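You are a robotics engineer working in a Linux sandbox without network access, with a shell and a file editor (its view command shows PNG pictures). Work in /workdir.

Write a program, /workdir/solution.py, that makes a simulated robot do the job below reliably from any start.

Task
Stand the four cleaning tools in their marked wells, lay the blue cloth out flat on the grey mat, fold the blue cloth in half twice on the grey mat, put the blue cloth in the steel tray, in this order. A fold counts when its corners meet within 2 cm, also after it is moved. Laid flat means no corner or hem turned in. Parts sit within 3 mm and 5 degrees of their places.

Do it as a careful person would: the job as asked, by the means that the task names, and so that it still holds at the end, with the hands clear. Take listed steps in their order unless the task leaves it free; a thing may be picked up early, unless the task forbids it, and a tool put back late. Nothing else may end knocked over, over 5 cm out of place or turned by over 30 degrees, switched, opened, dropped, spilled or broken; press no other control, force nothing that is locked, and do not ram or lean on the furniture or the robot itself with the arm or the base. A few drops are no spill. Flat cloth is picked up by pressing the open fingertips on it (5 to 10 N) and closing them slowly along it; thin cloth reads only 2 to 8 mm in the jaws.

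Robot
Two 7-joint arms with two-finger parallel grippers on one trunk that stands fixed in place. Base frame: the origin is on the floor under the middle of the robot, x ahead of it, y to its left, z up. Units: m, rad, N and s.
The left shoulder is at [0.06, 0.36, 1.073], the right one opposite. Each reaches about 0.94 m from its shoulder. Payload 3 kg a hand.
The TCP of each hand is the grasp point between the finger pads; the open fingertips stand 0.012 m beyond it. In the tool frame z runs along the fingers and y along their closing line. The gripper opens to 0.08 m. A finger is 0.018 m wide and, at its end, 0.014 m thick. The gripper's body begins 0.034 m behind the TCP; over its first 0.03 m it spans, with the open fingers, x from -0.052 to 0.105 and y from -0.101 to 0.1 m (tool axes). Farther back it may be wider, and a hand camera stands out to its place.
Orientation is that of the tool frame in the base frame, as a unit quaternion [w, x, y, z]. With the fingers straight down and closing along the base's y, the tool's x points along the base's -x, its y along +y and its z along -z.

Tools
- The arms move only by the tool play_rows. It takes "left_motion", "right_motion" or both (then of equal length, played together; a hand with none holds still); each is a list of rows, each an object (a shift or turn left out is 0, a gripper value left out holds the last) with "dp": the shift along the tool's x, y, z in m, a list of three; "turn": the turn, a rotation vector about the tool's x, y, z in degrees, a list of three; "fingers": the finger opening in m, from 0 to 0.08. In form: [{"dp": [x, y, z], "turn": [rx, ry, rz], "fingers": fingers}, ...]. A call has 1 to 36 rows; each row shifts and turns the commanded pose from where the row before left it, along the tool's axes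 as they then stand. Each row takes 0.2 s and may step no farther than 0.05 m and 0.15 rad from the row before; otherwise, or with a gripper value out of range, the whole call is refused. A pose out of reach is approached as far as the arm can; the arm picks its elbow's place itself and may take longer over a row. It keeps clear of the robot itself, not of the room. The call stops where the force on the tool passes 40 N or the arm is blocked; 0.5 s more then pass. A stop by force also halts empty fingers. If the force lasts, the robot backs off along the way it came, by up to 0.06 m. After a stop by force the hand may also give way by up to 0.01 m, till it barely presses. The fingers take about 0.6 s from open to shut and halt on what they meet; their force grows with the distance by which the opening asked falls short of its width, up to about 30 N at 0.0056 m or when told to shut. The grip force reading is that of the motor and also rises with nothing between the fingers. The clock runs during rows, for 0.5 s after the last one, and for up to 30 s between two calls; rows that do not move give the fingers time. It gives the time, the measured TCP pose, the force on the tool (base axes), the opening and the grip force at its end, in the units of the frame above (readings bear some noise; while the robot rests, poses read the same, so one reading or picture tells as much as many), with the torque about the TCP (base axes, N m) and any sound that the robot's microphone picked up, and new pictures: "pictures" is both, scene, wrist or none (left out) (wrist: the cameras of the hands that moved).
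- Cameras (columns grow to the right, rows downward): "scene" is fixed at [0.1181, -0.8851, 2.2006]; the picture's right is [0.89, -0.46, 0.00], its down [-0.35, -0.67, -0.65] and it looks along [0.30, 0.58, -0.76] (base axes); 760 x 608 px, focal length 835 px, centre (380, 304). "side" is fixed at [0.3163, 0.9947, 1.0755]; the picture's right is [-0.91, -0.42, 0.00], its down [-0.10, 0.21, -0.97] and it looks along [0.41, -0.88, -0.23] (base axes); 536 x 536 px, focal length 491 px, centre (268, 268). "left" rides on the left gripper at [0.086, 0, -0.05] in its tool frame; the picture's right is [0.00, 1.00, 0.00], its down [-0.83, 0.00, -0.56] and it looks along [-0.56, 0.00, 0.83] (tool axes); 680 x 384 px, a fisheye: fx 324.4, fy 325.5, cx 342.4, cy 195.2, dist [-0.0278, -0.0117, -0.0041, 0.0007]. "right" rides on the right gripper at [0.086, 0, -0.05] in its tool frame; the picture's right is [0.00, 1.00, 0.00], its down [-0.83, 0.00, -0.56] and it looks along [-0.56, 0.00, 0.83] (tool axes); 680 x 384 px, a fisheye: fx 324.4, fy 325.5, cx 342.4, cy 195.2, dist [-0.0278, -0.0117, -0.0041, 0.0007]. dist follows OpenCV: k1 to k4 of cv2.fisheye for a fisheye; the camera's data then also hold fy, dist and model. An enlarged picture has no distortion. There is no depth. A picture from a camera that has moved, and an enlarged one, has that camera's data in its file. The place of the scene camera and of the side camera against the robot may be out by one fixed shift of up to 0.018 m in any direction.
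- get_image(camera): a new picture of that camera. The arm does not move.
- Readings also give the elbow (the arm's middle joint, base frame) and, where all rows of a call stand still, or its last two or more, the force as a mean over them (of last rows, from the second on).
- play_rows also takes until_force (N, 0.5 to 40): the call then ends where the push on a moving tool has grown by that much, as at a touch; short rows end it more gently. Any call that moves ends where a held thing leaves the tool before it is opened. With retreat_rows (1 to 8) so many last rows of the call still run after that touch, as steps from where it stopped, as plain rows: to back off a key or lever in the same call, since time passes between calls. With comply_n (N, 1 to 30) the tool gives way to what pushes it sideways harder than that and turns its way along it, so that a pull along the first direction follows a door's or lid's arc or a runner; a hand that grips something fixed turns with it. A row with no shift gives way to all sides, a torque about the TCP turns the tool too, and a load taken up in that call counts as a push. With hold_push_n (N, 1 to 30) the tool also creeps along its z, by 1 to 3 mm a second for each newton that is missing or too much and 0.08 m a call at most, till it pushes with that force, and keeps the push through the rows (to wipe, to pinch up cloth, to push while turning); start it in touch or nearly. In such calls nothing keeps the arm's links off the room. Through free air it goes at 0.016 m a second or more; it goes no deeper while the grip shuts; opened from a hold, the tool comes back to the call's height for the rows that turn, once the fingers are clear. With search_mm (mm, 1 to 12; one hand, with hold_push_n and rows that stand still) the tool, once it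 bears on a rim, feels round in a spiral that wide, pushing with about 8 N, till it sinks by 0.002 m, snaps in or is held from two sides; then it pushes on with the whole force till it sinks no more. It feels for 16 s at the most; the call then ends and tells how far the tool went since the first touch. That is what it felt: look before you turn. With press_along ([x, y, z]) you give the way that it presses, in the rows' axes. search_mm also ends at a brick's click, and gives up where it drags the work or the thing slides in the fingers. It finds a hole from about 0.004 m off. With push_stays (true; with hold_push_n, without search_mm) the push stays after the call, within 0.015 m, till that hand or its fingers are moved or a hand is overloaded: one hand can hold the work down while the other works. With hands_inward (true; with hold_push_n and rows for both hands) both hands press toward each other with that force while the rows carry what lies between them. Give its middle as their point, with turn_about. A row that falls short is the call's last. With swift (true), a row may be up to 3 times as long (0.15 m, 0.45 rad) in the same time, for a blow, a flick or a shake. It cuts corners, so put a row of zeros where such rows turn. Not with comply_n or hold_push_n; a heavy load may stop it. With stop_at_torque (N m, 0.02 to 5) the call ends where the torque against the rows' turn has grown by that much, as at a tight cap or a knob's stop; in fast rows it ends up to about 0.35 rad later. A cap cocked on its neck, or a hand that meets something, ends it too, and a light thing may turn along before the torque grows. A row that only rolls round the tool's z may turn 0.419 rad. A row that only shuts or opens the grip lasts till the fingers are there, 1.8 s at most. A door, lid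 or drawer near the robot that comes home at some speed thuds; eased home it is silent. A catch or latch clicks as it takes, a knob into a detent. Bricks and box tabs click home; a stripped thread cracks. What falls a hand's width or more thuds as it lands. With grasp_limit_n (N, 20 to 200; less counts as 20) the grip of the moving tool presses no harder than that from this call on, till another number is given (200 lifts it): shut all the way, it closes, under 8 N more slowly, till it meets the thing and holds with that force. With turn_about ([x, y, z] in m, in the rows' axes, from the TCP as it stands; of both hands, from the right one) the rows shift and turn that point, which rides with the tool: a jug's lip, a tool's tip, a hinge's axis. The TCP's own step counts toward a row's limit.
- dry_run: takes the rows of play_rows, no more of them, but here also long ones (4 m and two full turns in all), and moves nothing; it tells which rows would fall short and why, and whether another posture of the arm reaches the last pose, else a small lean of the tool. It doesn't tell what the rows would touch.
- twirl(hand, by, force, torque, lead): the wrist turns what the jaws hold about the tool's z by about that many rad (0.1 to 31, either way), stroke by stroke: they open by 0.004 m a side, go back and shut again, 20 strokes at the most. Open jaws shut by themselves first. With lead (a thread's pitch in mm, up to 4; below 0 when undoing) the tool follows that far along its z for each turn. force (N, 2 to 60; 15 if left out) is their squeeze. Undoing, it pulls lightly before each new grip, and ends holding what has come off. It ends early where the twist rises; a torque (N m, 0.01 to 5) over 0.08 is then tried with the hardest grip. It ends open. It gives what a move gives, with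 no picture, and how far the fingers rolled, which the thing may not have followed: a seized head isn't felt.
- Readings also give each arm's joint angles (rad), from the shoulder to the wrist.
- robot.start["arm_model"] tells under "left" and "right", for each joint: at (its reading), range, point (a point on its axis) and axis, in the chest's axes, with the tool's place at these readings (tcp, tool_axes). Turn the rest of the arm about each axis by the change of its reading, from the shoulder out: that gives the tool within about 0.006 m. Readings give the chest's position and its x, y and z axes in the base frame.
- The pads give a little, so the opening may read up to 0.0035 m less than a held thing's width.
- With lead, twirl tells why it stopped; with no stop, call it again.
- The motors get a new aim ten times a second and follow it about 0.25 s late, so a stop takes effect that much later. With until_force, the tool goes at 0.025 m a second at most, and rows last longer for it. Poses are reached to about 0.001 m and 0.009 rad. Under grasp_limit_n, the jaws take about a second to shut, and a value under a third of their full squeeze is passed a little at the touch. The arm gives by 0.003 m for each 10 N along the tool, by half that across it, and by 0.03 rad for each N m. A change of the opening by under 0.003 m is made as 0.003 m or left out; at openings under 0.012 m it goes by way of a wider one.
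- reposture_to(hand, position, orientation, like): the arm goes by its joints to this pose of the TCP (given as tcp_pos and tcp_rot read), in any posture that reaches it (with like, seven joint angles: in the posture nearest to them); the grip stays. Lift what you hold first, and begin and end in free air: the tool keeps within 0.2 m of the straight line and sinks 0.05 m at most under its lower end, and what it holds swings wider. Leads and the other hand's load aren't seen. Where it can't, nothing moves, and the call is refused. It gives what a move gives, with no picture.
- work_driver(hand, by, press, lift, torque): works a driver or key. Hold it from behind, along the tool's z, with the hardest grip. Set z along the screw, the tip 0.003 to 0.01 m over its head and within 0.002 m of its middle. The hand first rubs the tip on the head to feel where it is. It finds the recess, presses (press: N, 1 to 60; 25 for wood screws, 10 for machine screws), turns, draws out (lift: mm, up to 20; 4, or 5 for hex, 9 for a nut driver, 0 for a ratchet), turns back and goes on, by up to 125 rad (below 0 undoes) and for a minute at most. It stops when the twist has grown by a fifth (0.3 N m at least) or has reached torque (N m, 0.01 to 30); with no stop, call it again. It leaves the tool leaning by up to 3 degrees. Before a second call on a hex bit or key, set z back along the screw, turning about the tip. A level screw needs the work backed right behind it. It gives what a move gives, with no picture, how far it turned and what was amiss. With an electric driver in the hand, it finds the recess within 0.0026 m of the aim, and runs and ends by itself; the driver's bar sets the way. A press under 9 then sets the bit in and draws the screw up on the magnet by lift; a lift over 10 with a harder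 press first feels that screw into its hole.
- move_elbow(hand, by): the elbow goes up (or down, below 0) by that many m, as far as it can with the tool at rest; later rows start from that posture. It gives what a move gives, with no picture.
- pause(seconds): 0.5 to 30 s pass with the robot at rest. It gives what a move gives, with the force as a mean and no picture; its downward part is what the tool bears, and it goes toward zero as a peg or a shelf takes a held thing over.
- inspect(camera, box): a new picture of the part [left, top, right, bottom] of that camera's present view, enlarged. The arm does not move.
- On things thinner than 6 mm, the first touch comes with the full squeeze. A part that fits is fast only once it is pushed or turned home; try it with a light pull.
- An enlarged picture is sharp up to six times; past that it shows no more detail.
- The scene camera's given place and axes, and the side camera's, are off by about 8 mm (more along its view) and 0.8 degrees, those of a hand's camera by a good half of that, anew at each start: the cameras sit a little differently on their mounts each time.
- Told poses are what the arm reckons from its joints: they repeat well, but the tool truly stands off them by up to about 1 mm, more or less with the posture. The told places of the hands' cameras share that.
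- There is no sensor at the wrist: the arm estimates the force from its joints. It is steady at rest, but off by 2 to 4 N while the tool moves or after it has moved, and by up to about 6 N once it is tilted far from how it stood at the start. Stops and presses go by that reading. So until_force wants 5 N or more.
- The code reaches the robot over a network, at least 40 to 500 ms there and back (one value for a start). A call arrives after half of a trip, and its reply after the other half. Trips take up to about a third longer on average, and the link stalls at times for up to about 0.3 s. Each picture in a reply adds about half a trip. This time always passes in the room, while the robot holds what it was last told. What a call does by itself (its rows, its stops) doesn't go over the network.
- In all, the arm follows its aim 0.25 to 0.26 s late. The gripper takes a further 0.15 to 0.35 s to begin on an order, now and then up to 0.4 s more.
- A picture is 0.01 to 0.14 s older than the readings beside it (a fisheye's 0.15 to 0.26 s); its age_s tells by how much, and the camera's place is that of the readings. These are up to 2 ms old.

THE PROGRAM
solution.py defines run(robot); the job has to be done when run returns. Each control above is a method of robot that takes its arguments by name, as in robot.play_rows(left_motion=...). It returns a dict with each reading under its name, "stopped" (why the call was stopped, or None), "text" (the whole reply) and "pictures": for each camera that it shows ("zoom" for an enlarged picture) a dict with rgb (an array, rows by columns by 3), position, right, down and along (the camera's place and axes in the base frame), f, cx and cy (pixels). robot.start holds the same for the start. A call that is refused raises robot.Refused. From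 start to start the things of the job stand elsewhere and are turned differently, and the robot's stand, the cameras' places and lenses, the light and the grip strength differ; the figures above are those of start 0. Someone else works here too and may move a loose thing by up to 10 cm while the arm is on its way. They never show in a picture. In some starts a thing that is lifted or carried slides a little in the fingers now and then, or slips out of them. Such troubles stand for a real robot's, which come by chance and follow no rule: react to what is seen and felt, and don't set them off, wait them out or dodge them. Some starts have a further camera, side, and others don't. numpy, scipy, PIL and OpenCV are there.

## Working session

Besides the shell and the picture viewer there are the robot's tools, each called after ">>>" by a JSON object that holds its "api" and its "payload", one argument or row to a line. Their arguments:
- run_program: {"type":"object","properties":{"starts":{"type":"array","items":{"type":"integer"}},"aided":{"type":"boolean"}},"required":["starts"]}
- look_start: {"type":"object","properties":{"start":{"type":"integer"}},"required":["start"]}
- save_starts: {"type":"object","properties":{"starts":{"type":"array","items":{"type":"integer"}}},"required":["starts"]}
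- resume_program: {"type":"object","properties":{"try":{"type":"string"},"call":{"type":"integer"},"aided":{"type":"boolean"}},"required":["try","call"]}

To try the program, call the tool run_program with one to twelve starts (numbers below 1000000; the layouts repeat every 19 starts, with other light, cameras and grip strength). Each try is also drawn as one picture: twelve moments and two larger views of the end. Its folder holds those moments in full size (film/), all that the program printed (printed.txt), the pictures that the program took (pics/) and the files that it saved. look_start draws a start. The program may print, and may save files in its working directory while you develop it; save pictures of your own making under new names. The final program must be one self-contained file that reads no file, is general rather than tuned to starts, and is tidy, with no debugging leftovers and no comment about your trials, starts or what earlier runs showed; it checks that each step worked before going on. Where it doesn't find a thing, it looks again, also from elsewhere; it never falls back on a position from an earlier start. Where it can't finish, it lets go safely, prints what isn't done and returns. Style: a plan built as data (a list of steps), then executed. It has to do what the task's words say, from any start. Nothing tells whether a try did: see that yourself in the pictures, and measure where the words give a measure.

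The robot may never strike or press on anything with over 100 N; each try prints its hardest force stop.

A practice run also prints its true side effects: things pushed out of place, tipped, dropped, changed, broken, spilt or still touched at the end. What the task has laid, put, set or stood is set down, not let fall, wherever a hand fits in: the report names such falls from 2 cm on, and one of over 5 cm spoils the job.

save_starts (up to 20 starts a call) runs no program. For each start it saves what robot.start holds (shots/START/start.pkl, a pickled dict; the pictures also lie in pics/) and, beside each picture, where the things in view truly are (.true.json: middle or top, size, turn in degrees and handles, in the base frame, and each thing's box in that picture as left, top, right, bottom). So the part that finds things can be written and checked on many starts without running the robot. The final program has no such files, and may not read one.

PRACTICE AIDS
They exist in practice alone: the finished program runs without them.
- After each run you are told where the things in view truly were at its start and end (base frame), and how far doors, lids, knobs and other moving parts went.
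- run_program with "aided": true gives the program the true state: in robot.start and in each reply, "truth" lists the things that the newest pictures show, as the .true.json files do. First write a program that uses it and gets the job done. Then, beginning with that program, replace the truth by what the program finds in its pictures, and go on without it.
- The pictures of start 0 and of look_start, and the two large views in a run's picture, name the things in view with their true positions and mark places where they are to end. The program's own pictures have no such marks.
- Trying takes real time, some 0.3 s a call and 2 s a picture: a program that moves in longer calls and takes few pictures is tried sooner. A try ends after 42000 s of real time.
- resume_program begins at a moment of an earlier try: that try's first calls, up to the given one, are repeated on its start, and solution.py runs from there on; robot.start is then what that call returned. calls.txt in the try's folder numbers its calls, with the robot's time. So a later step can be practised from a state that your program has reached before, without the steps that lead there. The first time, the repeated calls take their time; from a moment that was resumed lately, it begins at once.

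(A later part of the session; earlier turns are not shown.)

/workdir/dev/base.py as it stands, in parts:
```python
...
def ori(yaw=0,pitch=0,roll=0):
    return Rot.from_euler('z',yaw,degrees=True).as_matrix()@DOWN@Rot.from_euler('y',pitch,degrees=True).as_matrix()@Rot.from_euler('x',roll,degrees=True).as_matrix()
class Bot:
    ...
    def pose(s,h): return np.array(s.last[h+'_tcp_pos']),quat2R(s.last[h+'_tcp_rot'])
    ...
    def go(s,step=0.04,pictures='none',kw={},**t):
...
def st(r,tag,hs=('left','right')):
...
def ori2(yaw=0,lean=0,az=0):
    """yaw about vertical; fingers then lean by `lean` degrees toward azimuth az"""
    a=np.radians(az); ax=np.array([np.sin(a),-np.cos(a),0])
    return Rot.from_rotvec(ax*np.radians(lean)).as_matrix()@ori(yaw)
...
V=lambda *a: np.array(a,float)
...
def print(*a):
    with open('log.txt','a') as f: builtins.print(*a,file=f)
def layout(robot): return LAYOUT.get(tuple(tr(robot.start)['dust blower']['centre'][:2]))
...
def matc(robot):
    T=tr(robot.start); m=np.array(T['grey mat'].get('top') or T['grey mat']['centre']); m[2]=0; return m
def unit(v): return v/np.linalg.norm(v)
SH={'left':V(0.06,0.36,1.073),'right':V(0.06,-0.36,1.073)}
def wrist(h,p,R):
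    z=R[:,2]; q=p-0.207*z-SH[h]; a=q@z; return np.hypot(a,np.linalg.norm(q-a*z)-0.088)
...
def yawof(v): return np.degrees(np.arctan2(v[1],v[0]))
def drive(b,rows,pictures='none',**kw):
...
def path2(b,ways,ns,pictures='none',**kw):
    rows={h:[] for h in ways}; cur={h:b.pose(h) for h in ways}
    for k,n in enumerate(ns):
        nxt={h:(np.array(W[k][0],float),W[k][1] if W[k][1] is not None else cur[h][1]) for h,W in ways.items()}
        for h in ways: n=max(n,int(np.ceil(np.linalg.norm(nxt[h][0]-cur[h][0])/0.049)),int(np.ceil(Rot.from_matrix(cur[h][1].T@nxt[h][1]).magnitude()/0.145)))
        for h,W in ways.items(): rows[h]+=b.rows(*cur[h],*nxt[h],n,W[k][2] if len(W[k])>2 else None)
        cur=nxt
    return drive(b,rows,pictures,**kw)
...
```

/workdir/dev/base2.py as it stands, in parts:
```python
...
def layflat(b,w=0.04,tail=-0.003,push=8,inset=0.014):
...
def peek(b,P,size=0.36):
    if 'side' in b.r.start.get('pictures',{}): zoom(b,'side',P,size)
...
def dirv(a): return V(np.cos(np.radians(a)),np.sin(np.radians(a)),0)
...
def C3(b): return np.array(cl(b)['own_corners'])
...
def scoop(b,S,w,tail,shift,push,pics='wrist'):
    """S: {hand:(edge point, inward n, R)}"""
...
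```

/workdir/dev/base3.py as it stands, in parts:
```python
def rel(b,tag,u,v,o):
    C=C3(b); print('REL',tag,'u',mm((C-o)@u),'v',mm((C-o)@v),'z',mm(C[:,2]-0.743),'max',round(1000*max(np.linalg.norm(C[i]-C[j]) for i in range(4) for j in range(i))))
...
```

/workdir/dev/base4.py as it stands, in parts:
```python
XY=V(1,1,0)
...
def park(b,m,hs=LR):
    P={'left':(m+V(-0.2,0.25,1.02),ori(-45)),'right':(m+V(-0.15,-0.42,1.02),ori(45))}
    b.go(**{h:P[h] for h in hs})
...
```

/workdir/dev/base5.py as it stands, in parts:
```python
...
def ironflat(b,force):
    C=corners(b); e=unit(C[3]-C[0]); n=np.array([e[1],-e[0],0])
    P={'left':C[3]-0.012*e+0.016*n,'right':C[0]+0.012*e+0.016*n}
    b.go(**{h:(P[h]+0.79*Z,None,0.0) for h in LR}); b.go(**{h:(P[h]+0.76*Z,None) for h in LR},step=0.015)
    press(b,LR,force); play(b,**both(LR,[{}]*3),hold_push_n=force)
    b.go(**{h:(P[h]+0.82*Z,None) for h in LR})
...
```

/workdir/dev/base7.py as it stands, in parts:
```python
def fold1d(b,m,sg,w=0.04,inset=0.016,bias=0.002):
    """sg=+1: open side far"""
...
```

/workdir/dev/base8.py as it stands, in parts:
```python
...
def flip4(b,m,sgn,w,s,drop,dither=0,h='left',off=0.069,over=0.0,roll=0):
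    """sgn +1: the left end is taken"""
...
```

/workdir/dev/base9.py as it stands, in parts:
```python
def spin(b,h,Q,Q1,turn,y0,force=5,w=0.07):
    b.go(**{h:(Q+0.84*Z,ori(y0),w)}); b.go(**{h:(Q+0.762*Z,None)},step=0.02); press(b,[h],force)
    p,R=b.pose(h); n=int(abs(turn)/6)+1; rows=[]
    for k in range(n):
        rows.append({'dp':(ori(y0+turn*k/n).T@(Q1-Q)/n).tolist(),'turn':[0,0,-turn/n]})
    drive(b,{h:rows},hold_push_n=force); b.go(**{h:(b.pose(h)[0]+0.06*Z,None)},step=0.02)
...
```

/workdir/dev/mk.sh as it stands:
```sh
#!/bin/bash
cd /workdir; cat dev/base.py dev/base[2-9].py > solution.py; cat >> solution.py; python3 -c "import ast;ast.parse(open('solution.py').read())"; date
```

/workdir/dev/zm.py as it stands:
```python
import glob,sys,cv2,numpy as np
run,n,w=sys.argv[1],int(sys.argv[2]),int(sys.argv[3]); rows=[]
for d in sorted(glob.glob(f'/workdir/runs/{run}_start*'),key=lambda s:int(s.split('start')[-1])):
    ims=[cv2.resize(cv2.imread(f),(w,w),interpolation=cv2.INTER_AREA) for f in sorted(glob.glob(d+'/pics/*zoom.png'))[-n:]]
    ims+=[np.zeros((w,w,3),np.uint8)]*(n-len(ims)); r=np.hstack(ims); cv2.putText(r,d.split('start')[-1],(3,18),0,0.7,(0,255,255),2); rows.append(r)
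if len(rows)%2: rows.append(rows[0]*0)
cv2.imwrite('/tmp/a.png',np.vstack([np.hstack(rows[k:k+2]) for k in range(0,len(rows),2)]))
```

>>> {"api": "run_program", "payload": {
  "starts": [0,1,2,3,4,5,6,7,8,9,11,14],
  "aided": true
}}

```text
start 0: the program ran to its end; ended at 146 s after 63 calls; force stops 0; side effects: none; picture: runs/023_start0/film.png
truly, at the start (base frame, m): dust blower middle [0.562, 0.526, 0.797], turned 94.0 degrees; dropper bottle middle [0.863, 0.533, 0.785], turned 16.0 degrees; swab tube middle [0.635, 0.5, 0.789], turned -106.0 degrees; lens brush middle [0.76, 0.489, 0.791], turned -67.0 degrees; blue cloth middle [0.635, -0.203, 0.746], its own corners [[0.568, -0.313, 0.741], [0.723, -0.351, 0.741], [0.626, -0.121, 0.749], [0.561, -0.05, 0.741]], 51% lying open; grey mat top [0.718, 0.165, 0.742], turned -90.0 degrees; steel tray top [0.863, -0.16, 0.744], turned -90.0 degrees
truly, at the end (base frame, m): dust blower middle [0.562, 0.526, 0.797], turned 94.0 degrees; dropper bottle middle [0.863, 0.533, 0.785], turned 16.0 degrees; swab tube middle [0.635, 0.5, 0.789], turned -106.0 degrees; lens brush middle [0.76, 0.489, 0.791], turned -67.0 degrees; blue cloth middle [0.864, -0.151, 0.751], its own corners [[0.762, -0.099, 0.763], [0.763, -0.113, 0.76], [0.869, -0.061, 0.745], [0.875, -0.065, 0.748]], 30% lying open; grey mat top [0.718, 0.165, 0.742], turned -90.0 degrees; steel tray top [0.863, -0.16, 0.744], turned -90.0 degrees; steel tray middle [0.863, -0.16, 0.752], turned -90.0 degrees; thumb nut middle [0.718, 0.698, 0.746], turned 90.0 degrees

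start 1: the program ran to its end; ended at 142 s after 61 calls; force stops 0; side effects: none; picture: runs/023_start1/film.png
truly, at the start (base frame, m): dust blower middle [0.792, 0.562, 0.797], turned 124.0 degrees; dropper bottle middle [0.695, 0.59, 0.785], turned -121.0 degrees; swab tube middle [0.73, 0.542, 0.789], turned -91.0 degrees; lens brush middle [0.694, 0.522, 0.791], turned -84.0 degrees; blue cloth middle [0.565, -0.153, 0.746], its own corners [[0.492, -0.26, 0.741], [0.644, -0.306, 0.741], [0.561, -0.072, 0.749], [0.501, 0.004, 0.741]], 51% lying open; grey mat top [0.668, 0.215, 0.742], turned -90.0 degrees; steel tray top [0.813, -0.11, 0.744], turned -90.0 degrees; steel tray middle [0.813, -0.11, 0.752], turned -90.0 degrees
truly, at the end (base frame, m): dust blower middle [0.792, 0.562, 0.797], turned 124.0 degrees; dropper bottle middle [0.695, 0.59, 0.785], turned -121.0 degrees; swab tube middle [0.73, 0.542, 0.789], turned -91.0 degrees; lens brush middle [0.694, 0.522, 0.791], turned -84.0 degrees; blue cloth middle [0.824, -0.101, 0.747], its own corners [[0.747, -0.033, 0.748], [0.753, -0.034, 0.747], [0.769, -0.031, 0.747], [0.777, -0.039, 0.749]], 28% lying open; grey mat top [0.668, 0.215, 0.742], turned -90.0 degrees; steel tray top [0.813, -0.11, 0.744], turned -90.0 degrees; steel tray middle [0.813, -0.11, 0.752], turned -90.0 degrees; thumb nut middle [0.668, 0.748, 0.746], turned 90.0 degrees; leaflet middle [0.982, 0.278, 0.873], turned -82.0 degrees

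start 2: the program ran to its end; ended at 160 s after 61 calls; force stops 0; side effects: none; picture: runs/023_start2/film.png
truly, at the start (base frame, m): dust blower middle [0.591, 0.404, 0.797], turned 59.0 degrees; dropper bottle middle [0.826, 0.402, 0.785], turned -64.0 degrees; swab tube middle [0.75, 0.365, 0.789], turned -91.0 degrees; lens brush middle [0.688, 0.413, 0.791], turned -91.0 degrees; blue cloth middle [0.591, -0.299, 0.746], its own corners [[0.503, -0.394, 0.741], [0.647, -0.462, 0.741], [0.598, -0.218, 0.75], [0.55, -0.134, 0.741]], 50% lying open; grey mat top [0.718, 0.065, 0.742], turned -90.0 degrees; steel tray top [0.863, -0.26, 0.744], turned -90.0 degrees
truly, at the end (base frame, m): dust blower middle [0.591, 0.404, 0.797], turned 59.0 degrees; dropper bottle middle [0.826, 0.402, 0.785], turned -64.0 degrees; swab tube middle [0.75, 0.365, 0.789], turned -91.0 degrees; lens brush middle [0.688, 0.413, 0.791], turned -91.0 degrees; blue cloth middle [0.862, -0.243, 0.75], its own corners [[0.779, -0.171, 0.751], [0.783, -0.181, 0.749], [0.831, -0.172, 0.746], [0.833, -0.186, 0.749]], 28% lying open; grey mat top [0.718, 0.065, 0.742], turned -90.0 degrees; steel tray top [0.863, -0.26, 0.744], turned -90.0 degrees; steel tray middle [0.863, -0.26, 0.752], turned -90.0 degrees; thumb nut middle [0.718, 0.598, 0.746], turned 90.0 degrees

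start 3: the program ran to its end; ended at 145 s after 62 calls; force stops 0; side effects: none; picture: runs/023_start3/film.png
truly, at the start (base frame, m): dust blower middle [0.575, 0.518, 0.797], turned 129.0 degrees; dropper bottle middle [0.842, 0.517, 0.785], turned 152.0 degrees; swab tube middle [0.763, 0.512, 0.789], turned -84.0 degrees; lens brush middle [0.635, 0.493, 0.791], turned -96.0 degrees; blue cloth middle [0.601, -0.191, 0.746], its own corners [[0.514, -0.286, 0.741], [0.659, -0.353, 0.741], [0.609, -0.109, 0.749], [0.559, -0.026, 0.741]], 51% lying open; grey mat top [0.718, 0.165, 0.742], turned -90.0 degrees; steel tray top [0.863, -0.16, 0.744], turned -90.0 degrees; steel tray middle [0.863, -0.16, 0.752], turned -90.0 degrees
truly, at the end (base frame, m): dust blower middle [0.575, 0.518, 0.797], turned 129.0 degrees; dropper bottle middle [0.842, 0.517, 0.785], turned 152.0 degrees; swab tube middle [0.763, 0.512, 0.789], turned -84.0 degrees; lens brush middle [0.635, 0.493, 0.791], turned -96.0 degrees; blue cloth middle [0.86, -0.151, 0.747], its own corners [[0.783, -0.084, 0.745], [0.786, -0.084, 0.746], [0.804, -0.082, 0.747], [0.813, -0.089, 0.749]], 27% lying open; grey mat top [0.718, 0.165, 0.742], turned -90.0 degrees; steel tray top [0.863, -0.16, 0.744], turned -90.0 degrees; steel tray middle [0.863, -0.16, 0.752], turned -90.0 degrees; thumb nut middle [0.718, 0.698, 0.746], turned 90.0 degrees

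start 4: the program ran to its end; ended at 136 s after 61 calls; force stops 0; side effects: none; picture: runs/023_start4/film.png
truly, at the start (base frame, m): dust blower middle [0.569, 0.405, 0.797], turned 84.0 degrees; dropper bottle middle [0.563, 0.329, 0.785], turned 33.0 degrees; swab tube middle [0.782, 0.365, 0.789], turned -86.0 degrees; lens brush middle [0.655, 0.413, 0.791], turned -71.0 degrees; blue cloth middle [0.621, -0.301, 0.746], its own corners [[0.561, -0.415, 0.741], [0.718, -0.443, 0.741], [0.607, -0.22, 0.749], [0.539, -0.152, 0.741]], 51% lying open; grey mat top [0.718, 0.065, 0.742], turned -90.0 degrees; steel tray top [0.863, -0.26, 0.744], turned -90.0 degrees; thumb nut middle [0.718, 0.598, 0.746], turned 90.0 degrees; thumb nut middle [0.788, 0.598, 0.746], turned 90.0 degrees
truly, at the end (base frame, m): dust blower middle [0.569, 0.405, 0.797], turned 84.0 degrees; dropper bottle middle [0.563, 0.329, 0.785], turned 33.0 degrees; swab tube middle [0.782, 0.365, 0.789], turned -86.0 degrees; lens brush middle [0.655, 0.413, 0.791], turned -71.0 degrees; blue cloth middle [0.862, -0.253, 0.747], its own corners [[0.793, -0.183, 0.747], [0.799, -0.183, 0.746], [0.808, -0.177, 0.747], [0.812, -0.185, 0.75]], 27% lying open; grey mat top [0.718, 0.065, 0.742], turned -90.0 degrees; steel tray top [0.863, -0.26, 0.744], turned -90.0 degrees; steel tray middle [0.863, -0.26, 0.752], turned -90.0 degrees; thumb nut middle [0.718, 0.598, 0.746], turned 90.0 degrees

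start 5: the program ran to its end; ended at 145 s after 61 calls; force stops 0; side effects: none; picture: runs/023_start5/film.png
truly, at the start (base frame, m): dust blower middle [0.397, 0.436, 0.797], turned -87.0 degrees; dropper bottle middle [0.774, 0.473, 0.785], turned 68.0 degrees; swab tube middle [0.562, 0.49, 0.789], turned -58.0 degrees; lens brush middle [0.464, 0.42, 0.791], turned -97.0 degrees; blue cloth middle [0.434, -0.216, 0.746], its own corners [[0.363, -0.328, 0.741], [0.521, -0.365, 0.741], [0.426, -0.135, 0.749], [0.362, -0.062, 0.741]], 51% lying open; grey mat top [0.568, 0.115, 0.742], turned -90.0 degrees; steel tray top [0.713, -0.21, 0.744], turned -90.0 degrees; steel tray middle [0.713, -0.21, 0.752], turned -90.0 degrees
truly, at the end (base frame, m): dust blower middle [0.397, 0.436, 0.797], turned -87.0 degrees; dropper bottle middle [0.774, 0.473, 0.785], turned 68.0 degrees; swab tube middle [0.562, 0.49, 0.789], turned -58.0 degrees; lens brush middle [0.464, 0.42, 0.791], turned -97.0 degrees; blue cloth middle [0.715, -0.215, 0.748], its own corners [[0.642, -0.149, 0.751], [0.645, -0.148, 0.75], [0.664, -0.142, 0.747], [0.668, -0.15, 0.75]], 27% lying open; grey mat top [0.568, 0.115, 0.742], turned -90.0 degrees; steel tray top [0.713, -0.21, 0.744], turned -90.0 degrees; steel tray middle [0.713, -0.21, 0.752], turned -90.0 degrees; thumb nut middle [0.568, 0.648, 0.746], turned 90.0 degrees

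start 6: the program ran to its end; ended at 156 s after 61 calls; force stops 0; side effects: none; picture: runs/023_start6/film.png
truly, at the start (base frame, m): dust blower middle [0.578, 0.46, 0.797], turned 70.0 degrees; dropper bottle middle [0.649, 0.495, 0.785], turned -121.0 degrees; swab tube middle [0.854, 0.47, 0.789], turned -86.0 degrees; lens brush middle [0.752, 0.453, 0.791], turned -117.0 degrees; blue cloth middle [0.628, -0.226, 0.746], its own corners [[0.56, -0.337, 0.741], [0.715, -0.374, 0.741], [0.619, -0.145, 0.749], [0.555, -0.073, 0.741]], 52% lying open; grey mat top [0.768, 0.115, 0.742], turned -90.0 degrees; steel tray top [0.913, -0.21, 0.744], turned -90.0 degrees; steel tray middle [0.913, -0.21, 0.752], turned -90.0 degrees
truly, at the end (base frame, m): dust blower middle [0.578, 0.46, 0.797], turned 70.0 degrees; dropper bottle middle [0.649, 0.495, 0.785], turned -121.0 degrees; swab tube middle [0.854, 0.47, 0.789], turned -86.0 degrees; lens brush middle [0.752, 0.453, 0.791], turned -117.0 degrees; blue cloth middle [0.919, -0.198, 0.748], its own corners [[0.851, -0.129, 0.745], [0.856, -0.13, 0.746], [0.858, -0.125, 0.747], [0.861, -0.135, 0.749]], 26% lying open; grey mat top [0.768, 0.115, 0.742], turned -90.0 degrees; steel tray top [0.913, -0.21, 0.744], turned -90.0 degrees; steel tray middle [0.913, -0.21, 0.752], turned -90.0 degrees; leaflet middle [1.075, 0.167, 0.873], turned -90.0 degrees; thumb nut middle [0.768, 0.648, 0.746], turned 90.0 degrees

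start 7: the program ran to its end; ended at 148 s after 61 calls; force stops 0; side effects: none; picture: runs/023_start7/film.png
truly, at the start (base frame, m): dust blower middle [0.524, 0.376, 0.797], turned -86.0 degrees; dropper bottle middle [0.614, 0.437, 0.785], turned 36.0 degrees; swab tube middle [0.744, 0.397, 0.789], turned -72.0 degrees; lens brush middle [0.681, 0.405, 0.791], turned -58.0 degrees; blue cloth middle [0.537, -0.288, 0.746], its own corners [[0.483, -0.405, 0.741], [0.641, -0.425, 0.741], [0.52, -0.208, 0.749], [0.447, -0.144, 0.741]], 51% lying open; grey mat top [0.618, 0.065, 0.742], turned -90.0 degrees; steel tray top [0.763, -0.26, 0.744], turned -90.0 degrees; steel tray middle [0.763, -0.26, 0.752], turned -90.0 degrees
truly, at the end (base frame, m): dust blower middle [0.524, 0.376, 0.797], turned -86.0 degrees; dropper bottle middle [0.614, 0.437, 0.785], turned 36.0 degrees; swab tube middle [0.744, 0.397, 0.789], turned -72.0 degrees; lens brush middle [0.681, 0.405, 0.791], turned -58.0 degrees; blue cloth middle [0.768, -0.256, 0.747], its own corners [[0.687, -0.195, 0.745], [0.693, -0.195, 0.748], [0.707, -0.189, 0.747], [0.708, -0.202, 0.749]], 26% lying open; grey mat top [0.618, 0.065, 0.742], turned -90.0 degrees; steel tray top [0.763, -0.26, 0.744], turned -90.0 degrees; steel tray middle [0.763, -0.26, 0.752], turned -90.0 degrees; thumb nut middle [0.618, 0.598, 0.746], turned 90.0 degrees

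start 8: the program ran to its end; ended at 144 s after 60 calls; force stops 0; side effects: none; picture: runs/023_start8/film.png
truly, at the start (base frame, m): dust blower middle [0.487, 0.431, 0.797], turned 128.0 degrees; dropper bottle middle [0.734, 0.407, 0.785], turned 43.0 degrees; swab tube middle [0.601, 0.435, 0.789], turned -103.0 degrees; lens brush middle [0.631, 0.381, 0.791], turned -92.0 degrees; blue cloth middle [0.497, -0.282, 0.746], its own corners [[0.449, -0.404, 0.741], [0.609, -0.413, 0.741], [0.475, -0.204, 0.749], [0.398, -0.144, 0.741]], 51% lying open; grey mat top [0.618, 0.065, 0.742], turned -90.0 degrees; steel tray top [0.763, -0.26, 0.744], turned -90.0 degrees; thumb nut middle [0.618, 0.598, 0.746], turned 90.0 degrees; steel tray middle [0.763, -0.26, 0.752], turned -90.0 degrees; thumb nut middle [0.688, 0.598, 0.746], turned 90.0 degrees; thumb nut middle [0.758, 0.598, 0.746], turned 90.0 degrees
truly, at the end (base frame, m): dust blower middle [0.487, 0.431, 0.797], turned 128.0 degrees; dropper bottle middle [0.734, 0.407, 0.785], turned 43.0 degrees; swab tube middle [0.601, 0.435, 0.789], turned -103.0 degrees; lens brush middle [0.631, 0.381, 0.791], turned -92.0 degrees; blue cloth middle [0.773, -0.256, 0.747], its own corners [[0.706, -0.187, 0.745], [0.712, -0.193, 0.746], [0.721, -0.174, 0.745], [0.727, -0.186, 0.75]], 27% lying open; grey mat top [0.618, 0.065, 0.742], turned -90.0 degrees; steel tray top [0.763, -0.26, 0.744], turned -90.0 degrees; steel tray middle [0.763, -0.26, 0.752], turned -90.0 degrees; thumb nut middle [0.618, 0.598, 0.746], turned 90.0 degrees

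start 9: the program ran to its end; ended at 142 s after 60 calls; force stops 0; side effects: none; picture: runs/023_start9/film.png
truly, at the start (base frame, m): dust blower middle [0.561, 0.563, 0.797], turned -99.0 degrees; dropper bottle middle [0.784, 0.497, 0.785], turned -113.0 degrees; swab tube middle [0.84, 0.432, 0.789], turned -56.0 degrees; lens brush middle [0.601, 0.491, 0.791], turned -64.0 degrees; blue cloth middle [0.548, -0.184, 0.746], its own corners [[0.459, -0.277, 0.741], [0.601, -0.348, 0.741], [0.558, -0.103, 0.749], [0.511, -0.019, 0.741]], 51% lying open; grey mat top [0.668, 0.165, 0.742], turned -90.0 degrees; steel tray top [0.813, -0.16, 0.744], turned -90.0 degrees; steel tray middle [0.813, -0.16, 0.752], turned -90.0 degrees; thumb nut middle [0.668, 0.698, 0.746], turned 90.0 degrees
truly, at the end (base frame, m): dust blower middle [0.561, 0.563, 0.797], turned -99.0 degrees; dropper bottle middle [0.784, 0.497, 0.785], turned -113.0 degrees; swab tube middle [0.84, 0.432, 0.789], turned -56.0 degrees; lens brush middle [0.601, 0.491, 0.791], turned -64.0 degrees; blue cloth middle [0.825, -0.15, 0.755], its own corners [[0.734, -0.082, 0.75], [0.744, -0.09, 0.749], [0.807, -0.074, 0.756], [0.815, -0.086, 0.758]], 27% lying open; grey mat top [0.668, 0.165, 0.742], turned -90.0 degrees; steel tray top [0.813, -0.16, 0.744], turned -90.0 degrees; steel tray middle [0.813, -0.16, 0.752], turned -90.0 degrees; thumb nut middle [0.668, 0.698, 0.746], turned 90.0 degrees

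start 11: the program ran to its end; ended at 135 s after 61 calls; force stops 0; side effects: none; picture: runs/023_start11/film.png
truly, at the start (base frame, m): dust blower middle [0.499, 0.408, 0.797], turned 115.0 degrees; dropper bottle middle [0.567, 0.418, 0.785], turned 75.0 degrees; swab tube middle [0.844, 0.401, 0.789], turned -60.0 degrees; lens brush middle [0.719, 0.486, 0.791], turned -106.0 degrees; blue cloth middle [0.551, -0.213, 0.746], its own corners [[0.476, -0.318, 0.741], [0.627, -0.367, 0.741], [0.552, -0.127, 0.746], [0.489, -0.054, 0.743]], 51% lying open; grey mat top [0.668, 0.115, 0.742], turned -90.0 degrees; steel tray top [0.813, -0.21, 0.744], turned -90.0 degrees; steel tray middle [0.813, -0.21, 0.752], turned -90.0 degrees; thumb nut middle [0.668, 0.648, 0.746], turned 90.0 degrees; thumb nut middle [0.738, 0.648, 0.746], turned 90.0 degrees
truly, at the end (base frame, m): dust blower middle [0.499, 0.408, 0.797], turned 115.0 degrees; dropper bottle middle [0.567, 0.418, 0.785], turned 75.0 degrees; swab tube middle [0.844, 0.401, 0.789], turned -60.0 degrees; lens brush middle [0.719, 0.486, 0.791], turned -106.0 degrees; blue cloth middle [0.843, -0.2, 0.749], its own corners [[0.815, -0.108, 0.75], [0.825, -0.108, 0.746], [0.841, -0.112, 0.747], [0.84, -0.12, 0.75]], 26% lying open; grey mat top [0.668, 0.115, 0.742], turned -90.0 degrees; steel tray top [0.813, -0.21, 0.744], turned -90.0 degrees; steel tray middle [0.813, -0.21, 0.752], turned -90.0 degrees; thumb nut middle [0.668, 0.648, 0.746], turned 90.0 degrees

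start 14: the program ran to its end; ended at 152 s after 60 calls; force stops 0; side effects: none; picture: runs/023_start14/film.png
truly, at the start (base frame, m): dust blower middle [0.789, 0.495, 0.797], turned -8.0 degrees; dropper bottle middle [0.702, 0.55, 0.785], turned 155.0 degrees; swab tube middle [0.646, 0.509, 0.789], turned -107.0 degrees; lens brush middle [0.524, 0.487, 0.791], turned -70.0 degrees; blue cloth middle [0.539, -0.182, 0.746], its own corners [[0.468, -0.293, 0.741], [0.624, -0.333, 0.741], [0.533, -0.1, 0.749], [0.469, -0.028, 0.741]], 51% lying open; grey mat top [0.618, 0.165, 0.742], turned -90.0 degrees; steel tray top [0.763, -0.16, 0.744], turned -90.0 degrees; thumb nut middle [0.618, 0.698, 0.746], turned 90.0 degrees; thumb nut middle [0.688, 0.698, 0.746], turned 90.0 degrees; steel tray middle [0.763, -0.16, 0.752], turned -90.0 degrees; thumb nut middle [0.758, 0.698, 0.746], turned 90.0 degrees
truly, at the end (base frame, m): dust blower middle [0.789, 0.495, 0.797], turned -8.0 degrees; dropper bottle middle [0.702, 0.55, 0.785], turned 155.0 degrees; swab tube middle [0.646, 0.509, 0.789], turned -107.0 degrees; lens brush middle [0.524, 0.487, 0.791], turned -70.0 degrees; blue cloth middle [0.762, -0.157, 0.749], its own corners [[0.675, -0.107, 0.749], [0.68, -0.105, 0.748], [0.694, -0.094, 0.747], [0.697, -0.108, 0.749]], 27% lying open; grey mat top [0.618, 0.165, 0.742], turned -90.0 degrees; steel tray top [0.763, -0.16, 0.744], turned -90.0 degrees; steel tray middle [0.763, -0.16, 0.752], turned -90.0 degrees; thumb nut middle [0.618, 0.698, 0.746], turned 90.0 degrees; leaflet middle [0.921, 0.233, 0.873], turned -88.0 degrees
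```

```bash
cd /workdir; python3 - <<'EOF'
import re,ast,numpy as np
for s in (0,1,2,3,4,5,6,7,8,9,11,14):
    L=open(f'runs/023_start{s}/log.txt').read().split('\n'); out=[]
    for l in L:
        if l.startswith('var'): print(s,l[4:])
        m=re.match(r'REL (FOLD2|spun|closed3|mid|rim|in|TRAY) u (\[.*?\]) v (\[.*?\]) z (\[.*?\]) max (\d+)',l)
        if m:
            u,v=np.array(eval(m[2])),np.array(eval(m[3]))
            if m[1] in('FOLD2','spun','closed3'): u,v=-u,-v
            out.append(f"{m[1]} {m[5]} ({int(u[2:].mean()-u[:2].mean())},{int(v[2:].mean()-v[:2].mean())})")
    print('    ',' | '.join(out))
EOF
python3 dev/zm.py 023 3 210
```

```text
0 (0.041, 0.0015, 'diag', 0.045, -0.01, 0.8)
     FOLD2 14 (1,7) | spun 13 (1,7) | closed3 14 (2,8) | mid 13 (10,1) | rim 118 (107,41) | in 124 (111,41) | TRAY 122 (109,43)
1 (0.041, 0.0015, 'c2', 0.04, -0.011, 0.8)
     FOLD2 12 (7,0) | spun 11 (7,-1) | closed3 16 (10,1) | mid 23 (17,0) | rim 28 (20,-1) | in 32 (24,-2) | TRAY 31 (23,-1)
2 (0.04, 0.0015, 'diag', 0.05, -0.01, 0.81)
     FOLD2 12 (0,8) | spun 12 (0,8) | closed3 13 (-1,8) | mid 11 (3,4) | rim 35 (30,-8) | in 57 (51,-3) | TRAY 56 (51,-3)
3 (0.041, 0.0015, 'c2', 0.04, -0.011, 0.815)
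     FOLD2 12 (4,0) | spun 11 (3,-1) | closed3 20 (9,0) | mid 24 (15,0) | rim 27 (16,2) | in 32 (24,-2) | TRAY 31 (24,-1)
4 (0.042, 0.0015, 'c2', 0.045, -0.011, 0.795, 0.012)
     FOLD2 12 (4,2) | spun 10 (3,2) | closed3 9 (5,3) | mid 10 (7,4) | rim 20 (8,5) | in 20 (14,3) | TRAY 19 (14,2)
5 (0.041, 0.0015, 'diag', 0.045, -0.01, 0.795)
     FOLD2 12 (5,1) | spun 11 (4,1) | closed3 11 (4,2) | mid 11 (7,0) | rim 28 (15,2) | in 27 (23,1) | TRAY 26 (22,2)
6 (0.041, 0.0015, 'c2', 0.04, -0.011, 0.8)
     FOLD2 14 (3,0) | spun 11 (2,0) | closed3 13 (3,-1) | mid 14 (3,0) | rim 18 (4,3) | in 12 (7,1) | TRAY 12 (6,0)
7 (0.041, 0.0015, 'c2', 0.04, -0.011, 0.8, 0.03)
     FOLD2 10 (4,2) | spun 9 (2,3) | closed3 8 (1,3) | mid 13 (8,0) | rim 26 (13,0) | in 24 (18,-1) | TRAY 22 (17,0)
8 (0.04, 0.0015, 'diag', 0.045, -0.01, 0.83)
     FOLD2 20 (8,12) | spun 20 (8,12) | closed3 20 (6,13) | mid 19 (7,10) | rim 33 (16,13) | in 24 (16,6) | TRAY 22 (15,10)
9 (0.042, 0.0015, 'diag', 0.045, -0.01, 0.8)
     FOLD2 13 (4,5) | spun 13 (3,5) | closed3 13 (4,4) | mid 21 (16,-6) | rim 71 (60,-6) | in 82 (72,4) | TRAY 81 (72,6)
11 (0.041, 0.0015, 'diag', 0.055, -0.01, 0.8)
     FOLD2 13 (5,1) | spun 12 (4,0) | closed3 11 (4,0) | mid 14 (6,-5) | rim 21 (16,-7) | in 30 (21,-7) | TRAY 28 (20,-8)
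14 (0.041, 0.0015, 'c2', 0.045, -0.011, 0.83)
     FOLD2 12 (1,4) | spun 11 (0,4) | closed3 13 (0,2) | mid 17 (4,-2) | rim 26 (15,5) | in 26 (21,4) | TRAY 23 (18,5)
```

View /tmp/a.png

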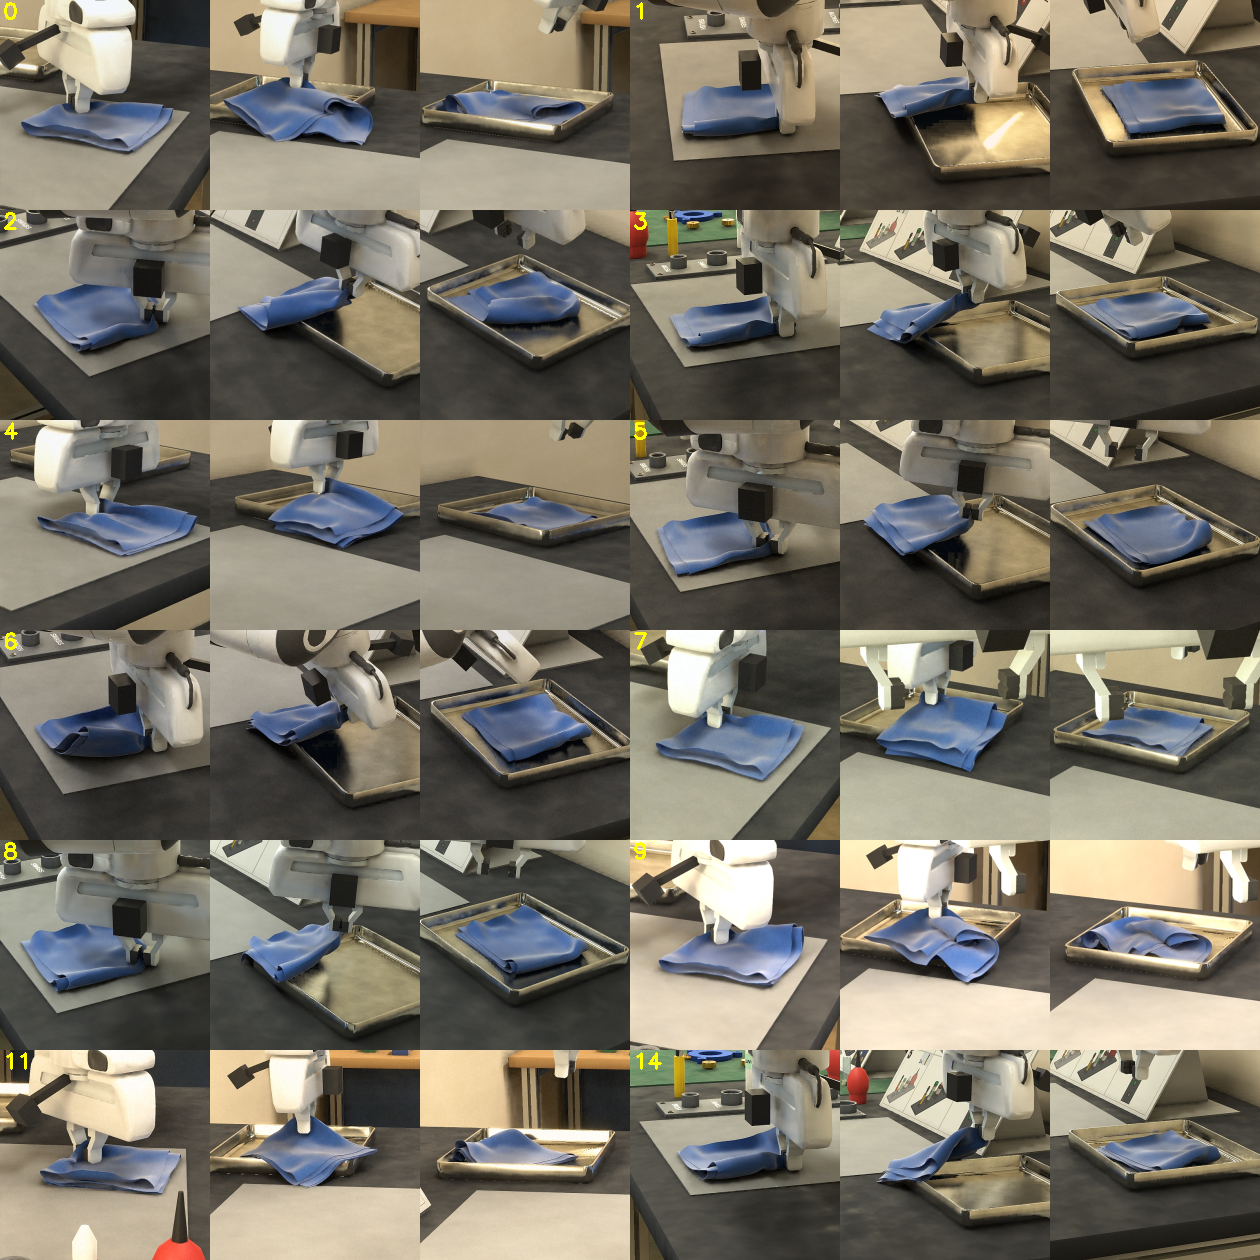

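```bash
cd /workdir; cat >> dev/base9.py <<'EOF'
def dragS(b,m,o,u,g,ins,w,zc,a1=-88,tail=-0.011):
    h='right'; T=m+V(0.145,-0.325,0); T1=T-V(np.clip(T[0]-0.85,0,0.006),0,0)
    o=C3(b)[[0,1]].mean(0)*XY; Q=o+0.067*(g-u)
    Q1=next(q for q in (m+V(dx,-0.07,0) for dx in np.arange(0.09,-0.09,-0.01)) if np.linalg.norm((q+0.06*dirv(-50)-SH[h])[:2])<0.79 and np.linalg.norm((q-SH['left'])[:2])<0.77)
    a0=max(-80,min(-35,yawof(T1+0.2*Y-Q1)*0.8-10)); skew=np.degrees(np.arctan2(0.067-ins,0.055)); turn=(a0-skew-yawof(g))%360
    spin(b,'left',Q,Q1,turn,-130); park(b,m,['left'])
    Rz=Rot.from_euler('z',turn,degrees=True); u=Rz.apply(u); g=Rz.apply(g); o=Q1-0.067*(g-u); rel(b,'spun',u,g,o)
    o=C3(b)[[0,1]].mean(0)*XY; P,n=o+0.133*g-(0.134-ins)*u,-g
    y0=yawof(n)%360+90; l0=next((l for l in range(0,16,2) if wrist(h,P+0.756*Z,ori2(y0,l,y0+180))<0.712),14)
    Rs=ori2(y0,l0,y0+180); b.go(right=(P+0.9*Z,ori(90))); b.go(right=(P+0.84*Z,Rs,w),pictures='wrist')
    st(scoop(b,{h:(P,n,Rs)},w,tail,0.5,10),'scoop3',[h]); rel(b,'closed3',u,g,o); peek(b,Q1+0.76*Z,0.25)
    p0=b.pose(h)[0]*XY; r=np.linalg.norm(p0-Q1); a0=yawof(p0-Q1)
    P1=T1+(r+0.012)*dirv(a1); W=[]; print('drag',l0,a0,r,Q1-m)
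    c1=p0+0.08*dirv(a0); c2=P1-0.2*dirv(a1); c=Q1.copy(); N=24
    for k in np.linspace(0,1,N+1)[1:]:
        q=(1-k)**3*p0+3*k*(1-k)**2*c1+3*k*k*(1-k)*c2+k**3*P1; c=q-0.08*unit(q-c); a=yawof(q-c)
        q=q+(0.767+(zc-0.767)*min(1,k/0.2,(1-k)/0.1))*Z; y=y0+a-a0; y+=(180-y)*min(1,k*1.5)*(T[0]>0.85); az=yawof(q-SH[h])
        l=next((l for l in range(0,44,2) if wrist(h,q,ori2(y,l,az))<0.708),44); W.append((q,ori2(y,l,az)))
    st(path2(b,{h:W[:12]},[1]*12),'mid',[h]); rel(b,'mid',X,Y,T)
    st(path2(b,{h:W[12:19]},[1]*7),'rim',[h]); rel(b,'rim',X,Y,T); peek(b,W[18][0]-0.04*Z+0.04*Y,0.3)
    st(path2(b,{h:W[19:]},[2]*5),'in',[h]); rel(b,'in',X,Y,T)
    drive(b,{h:[{'fingers':0.025}]}); path2(b,{h:[(b.pose(h)[0]+0.05*Z,None),(T+V(-0.05,0,0.88),None)]},[3,5],'wrist'); rel(b,'TRAY',X,Y,T); peek(b,T+0.75*Z,0.3)
EOF
cat > dev/dr.py <<'EOF'
import re,sys,glob,numpy as np
for d in sorted(glob.glob(f'/workdir/runs/{sys.argv[1]}_start*'),key=lambda s:int(s.split('start')[-1])):
    L=open(d+'/log.txt').read().split('\n'); out=[]
    for l in L:
        if l.startswith('var'): print(d.split('start')[-1],l[4:])
        if l.startswith('CRASH'): print(l)
        m=re.match(r'REL (FOLD2|closed3|mid|rim|TRAY) u (\[.*?\]) v (\[.*?\]) z (\[.*?\]) max (\d+)',l)
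        if m:
            u,v=np.array(eval(m[2])),np.array(eval(m[3]))
            if m[1] in('FOLD2','spun','closed3'): u,v=-u,-v
            out.append(f"{m[1]} {m[5]} ({int(u[2:].mean()-u[:2].mean())},{int(v[2:].mean()-v[:2].mean())})"+(f" u{(u-u[1]).tolist()} v{(v-v[1]).tolist()} z{m[4]}".replace(',','') if m[1]=='TRAY' else ''))
    print('    ',' | '.join(out))
EOF
dev/mk.sh <<'EOF'
@guard
def run(robot):
    b=Bot(robot); L=layout(robot); m=matc(robot)
    var={0:(.02,.04,.80),1:(.035,.04,.80),2:(.05,.04,.80),3:(.067,.04,.80),4:(.035,.045,.795),5:(.02,.045,.795),
         6:(.05,.04,.80),7:(.067,.045,.795),8:(.035,.04,.81),9:(.05,.045,.795),14:(.02,.04,.81),11:(.067,.04,.81)}[L]; print('var',var)
    if not layflat(b): return
    ironflat(b,15); rel(b,'ironed',X,Y,m)
    if not fold1d(b,m,1): return
    o,u,g=flip4(b,m,1,.041,0.0,.0015)
    dragS(b,m,o,u,g,*var)
EOF
```

```text
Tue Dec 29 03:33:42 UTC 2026
```

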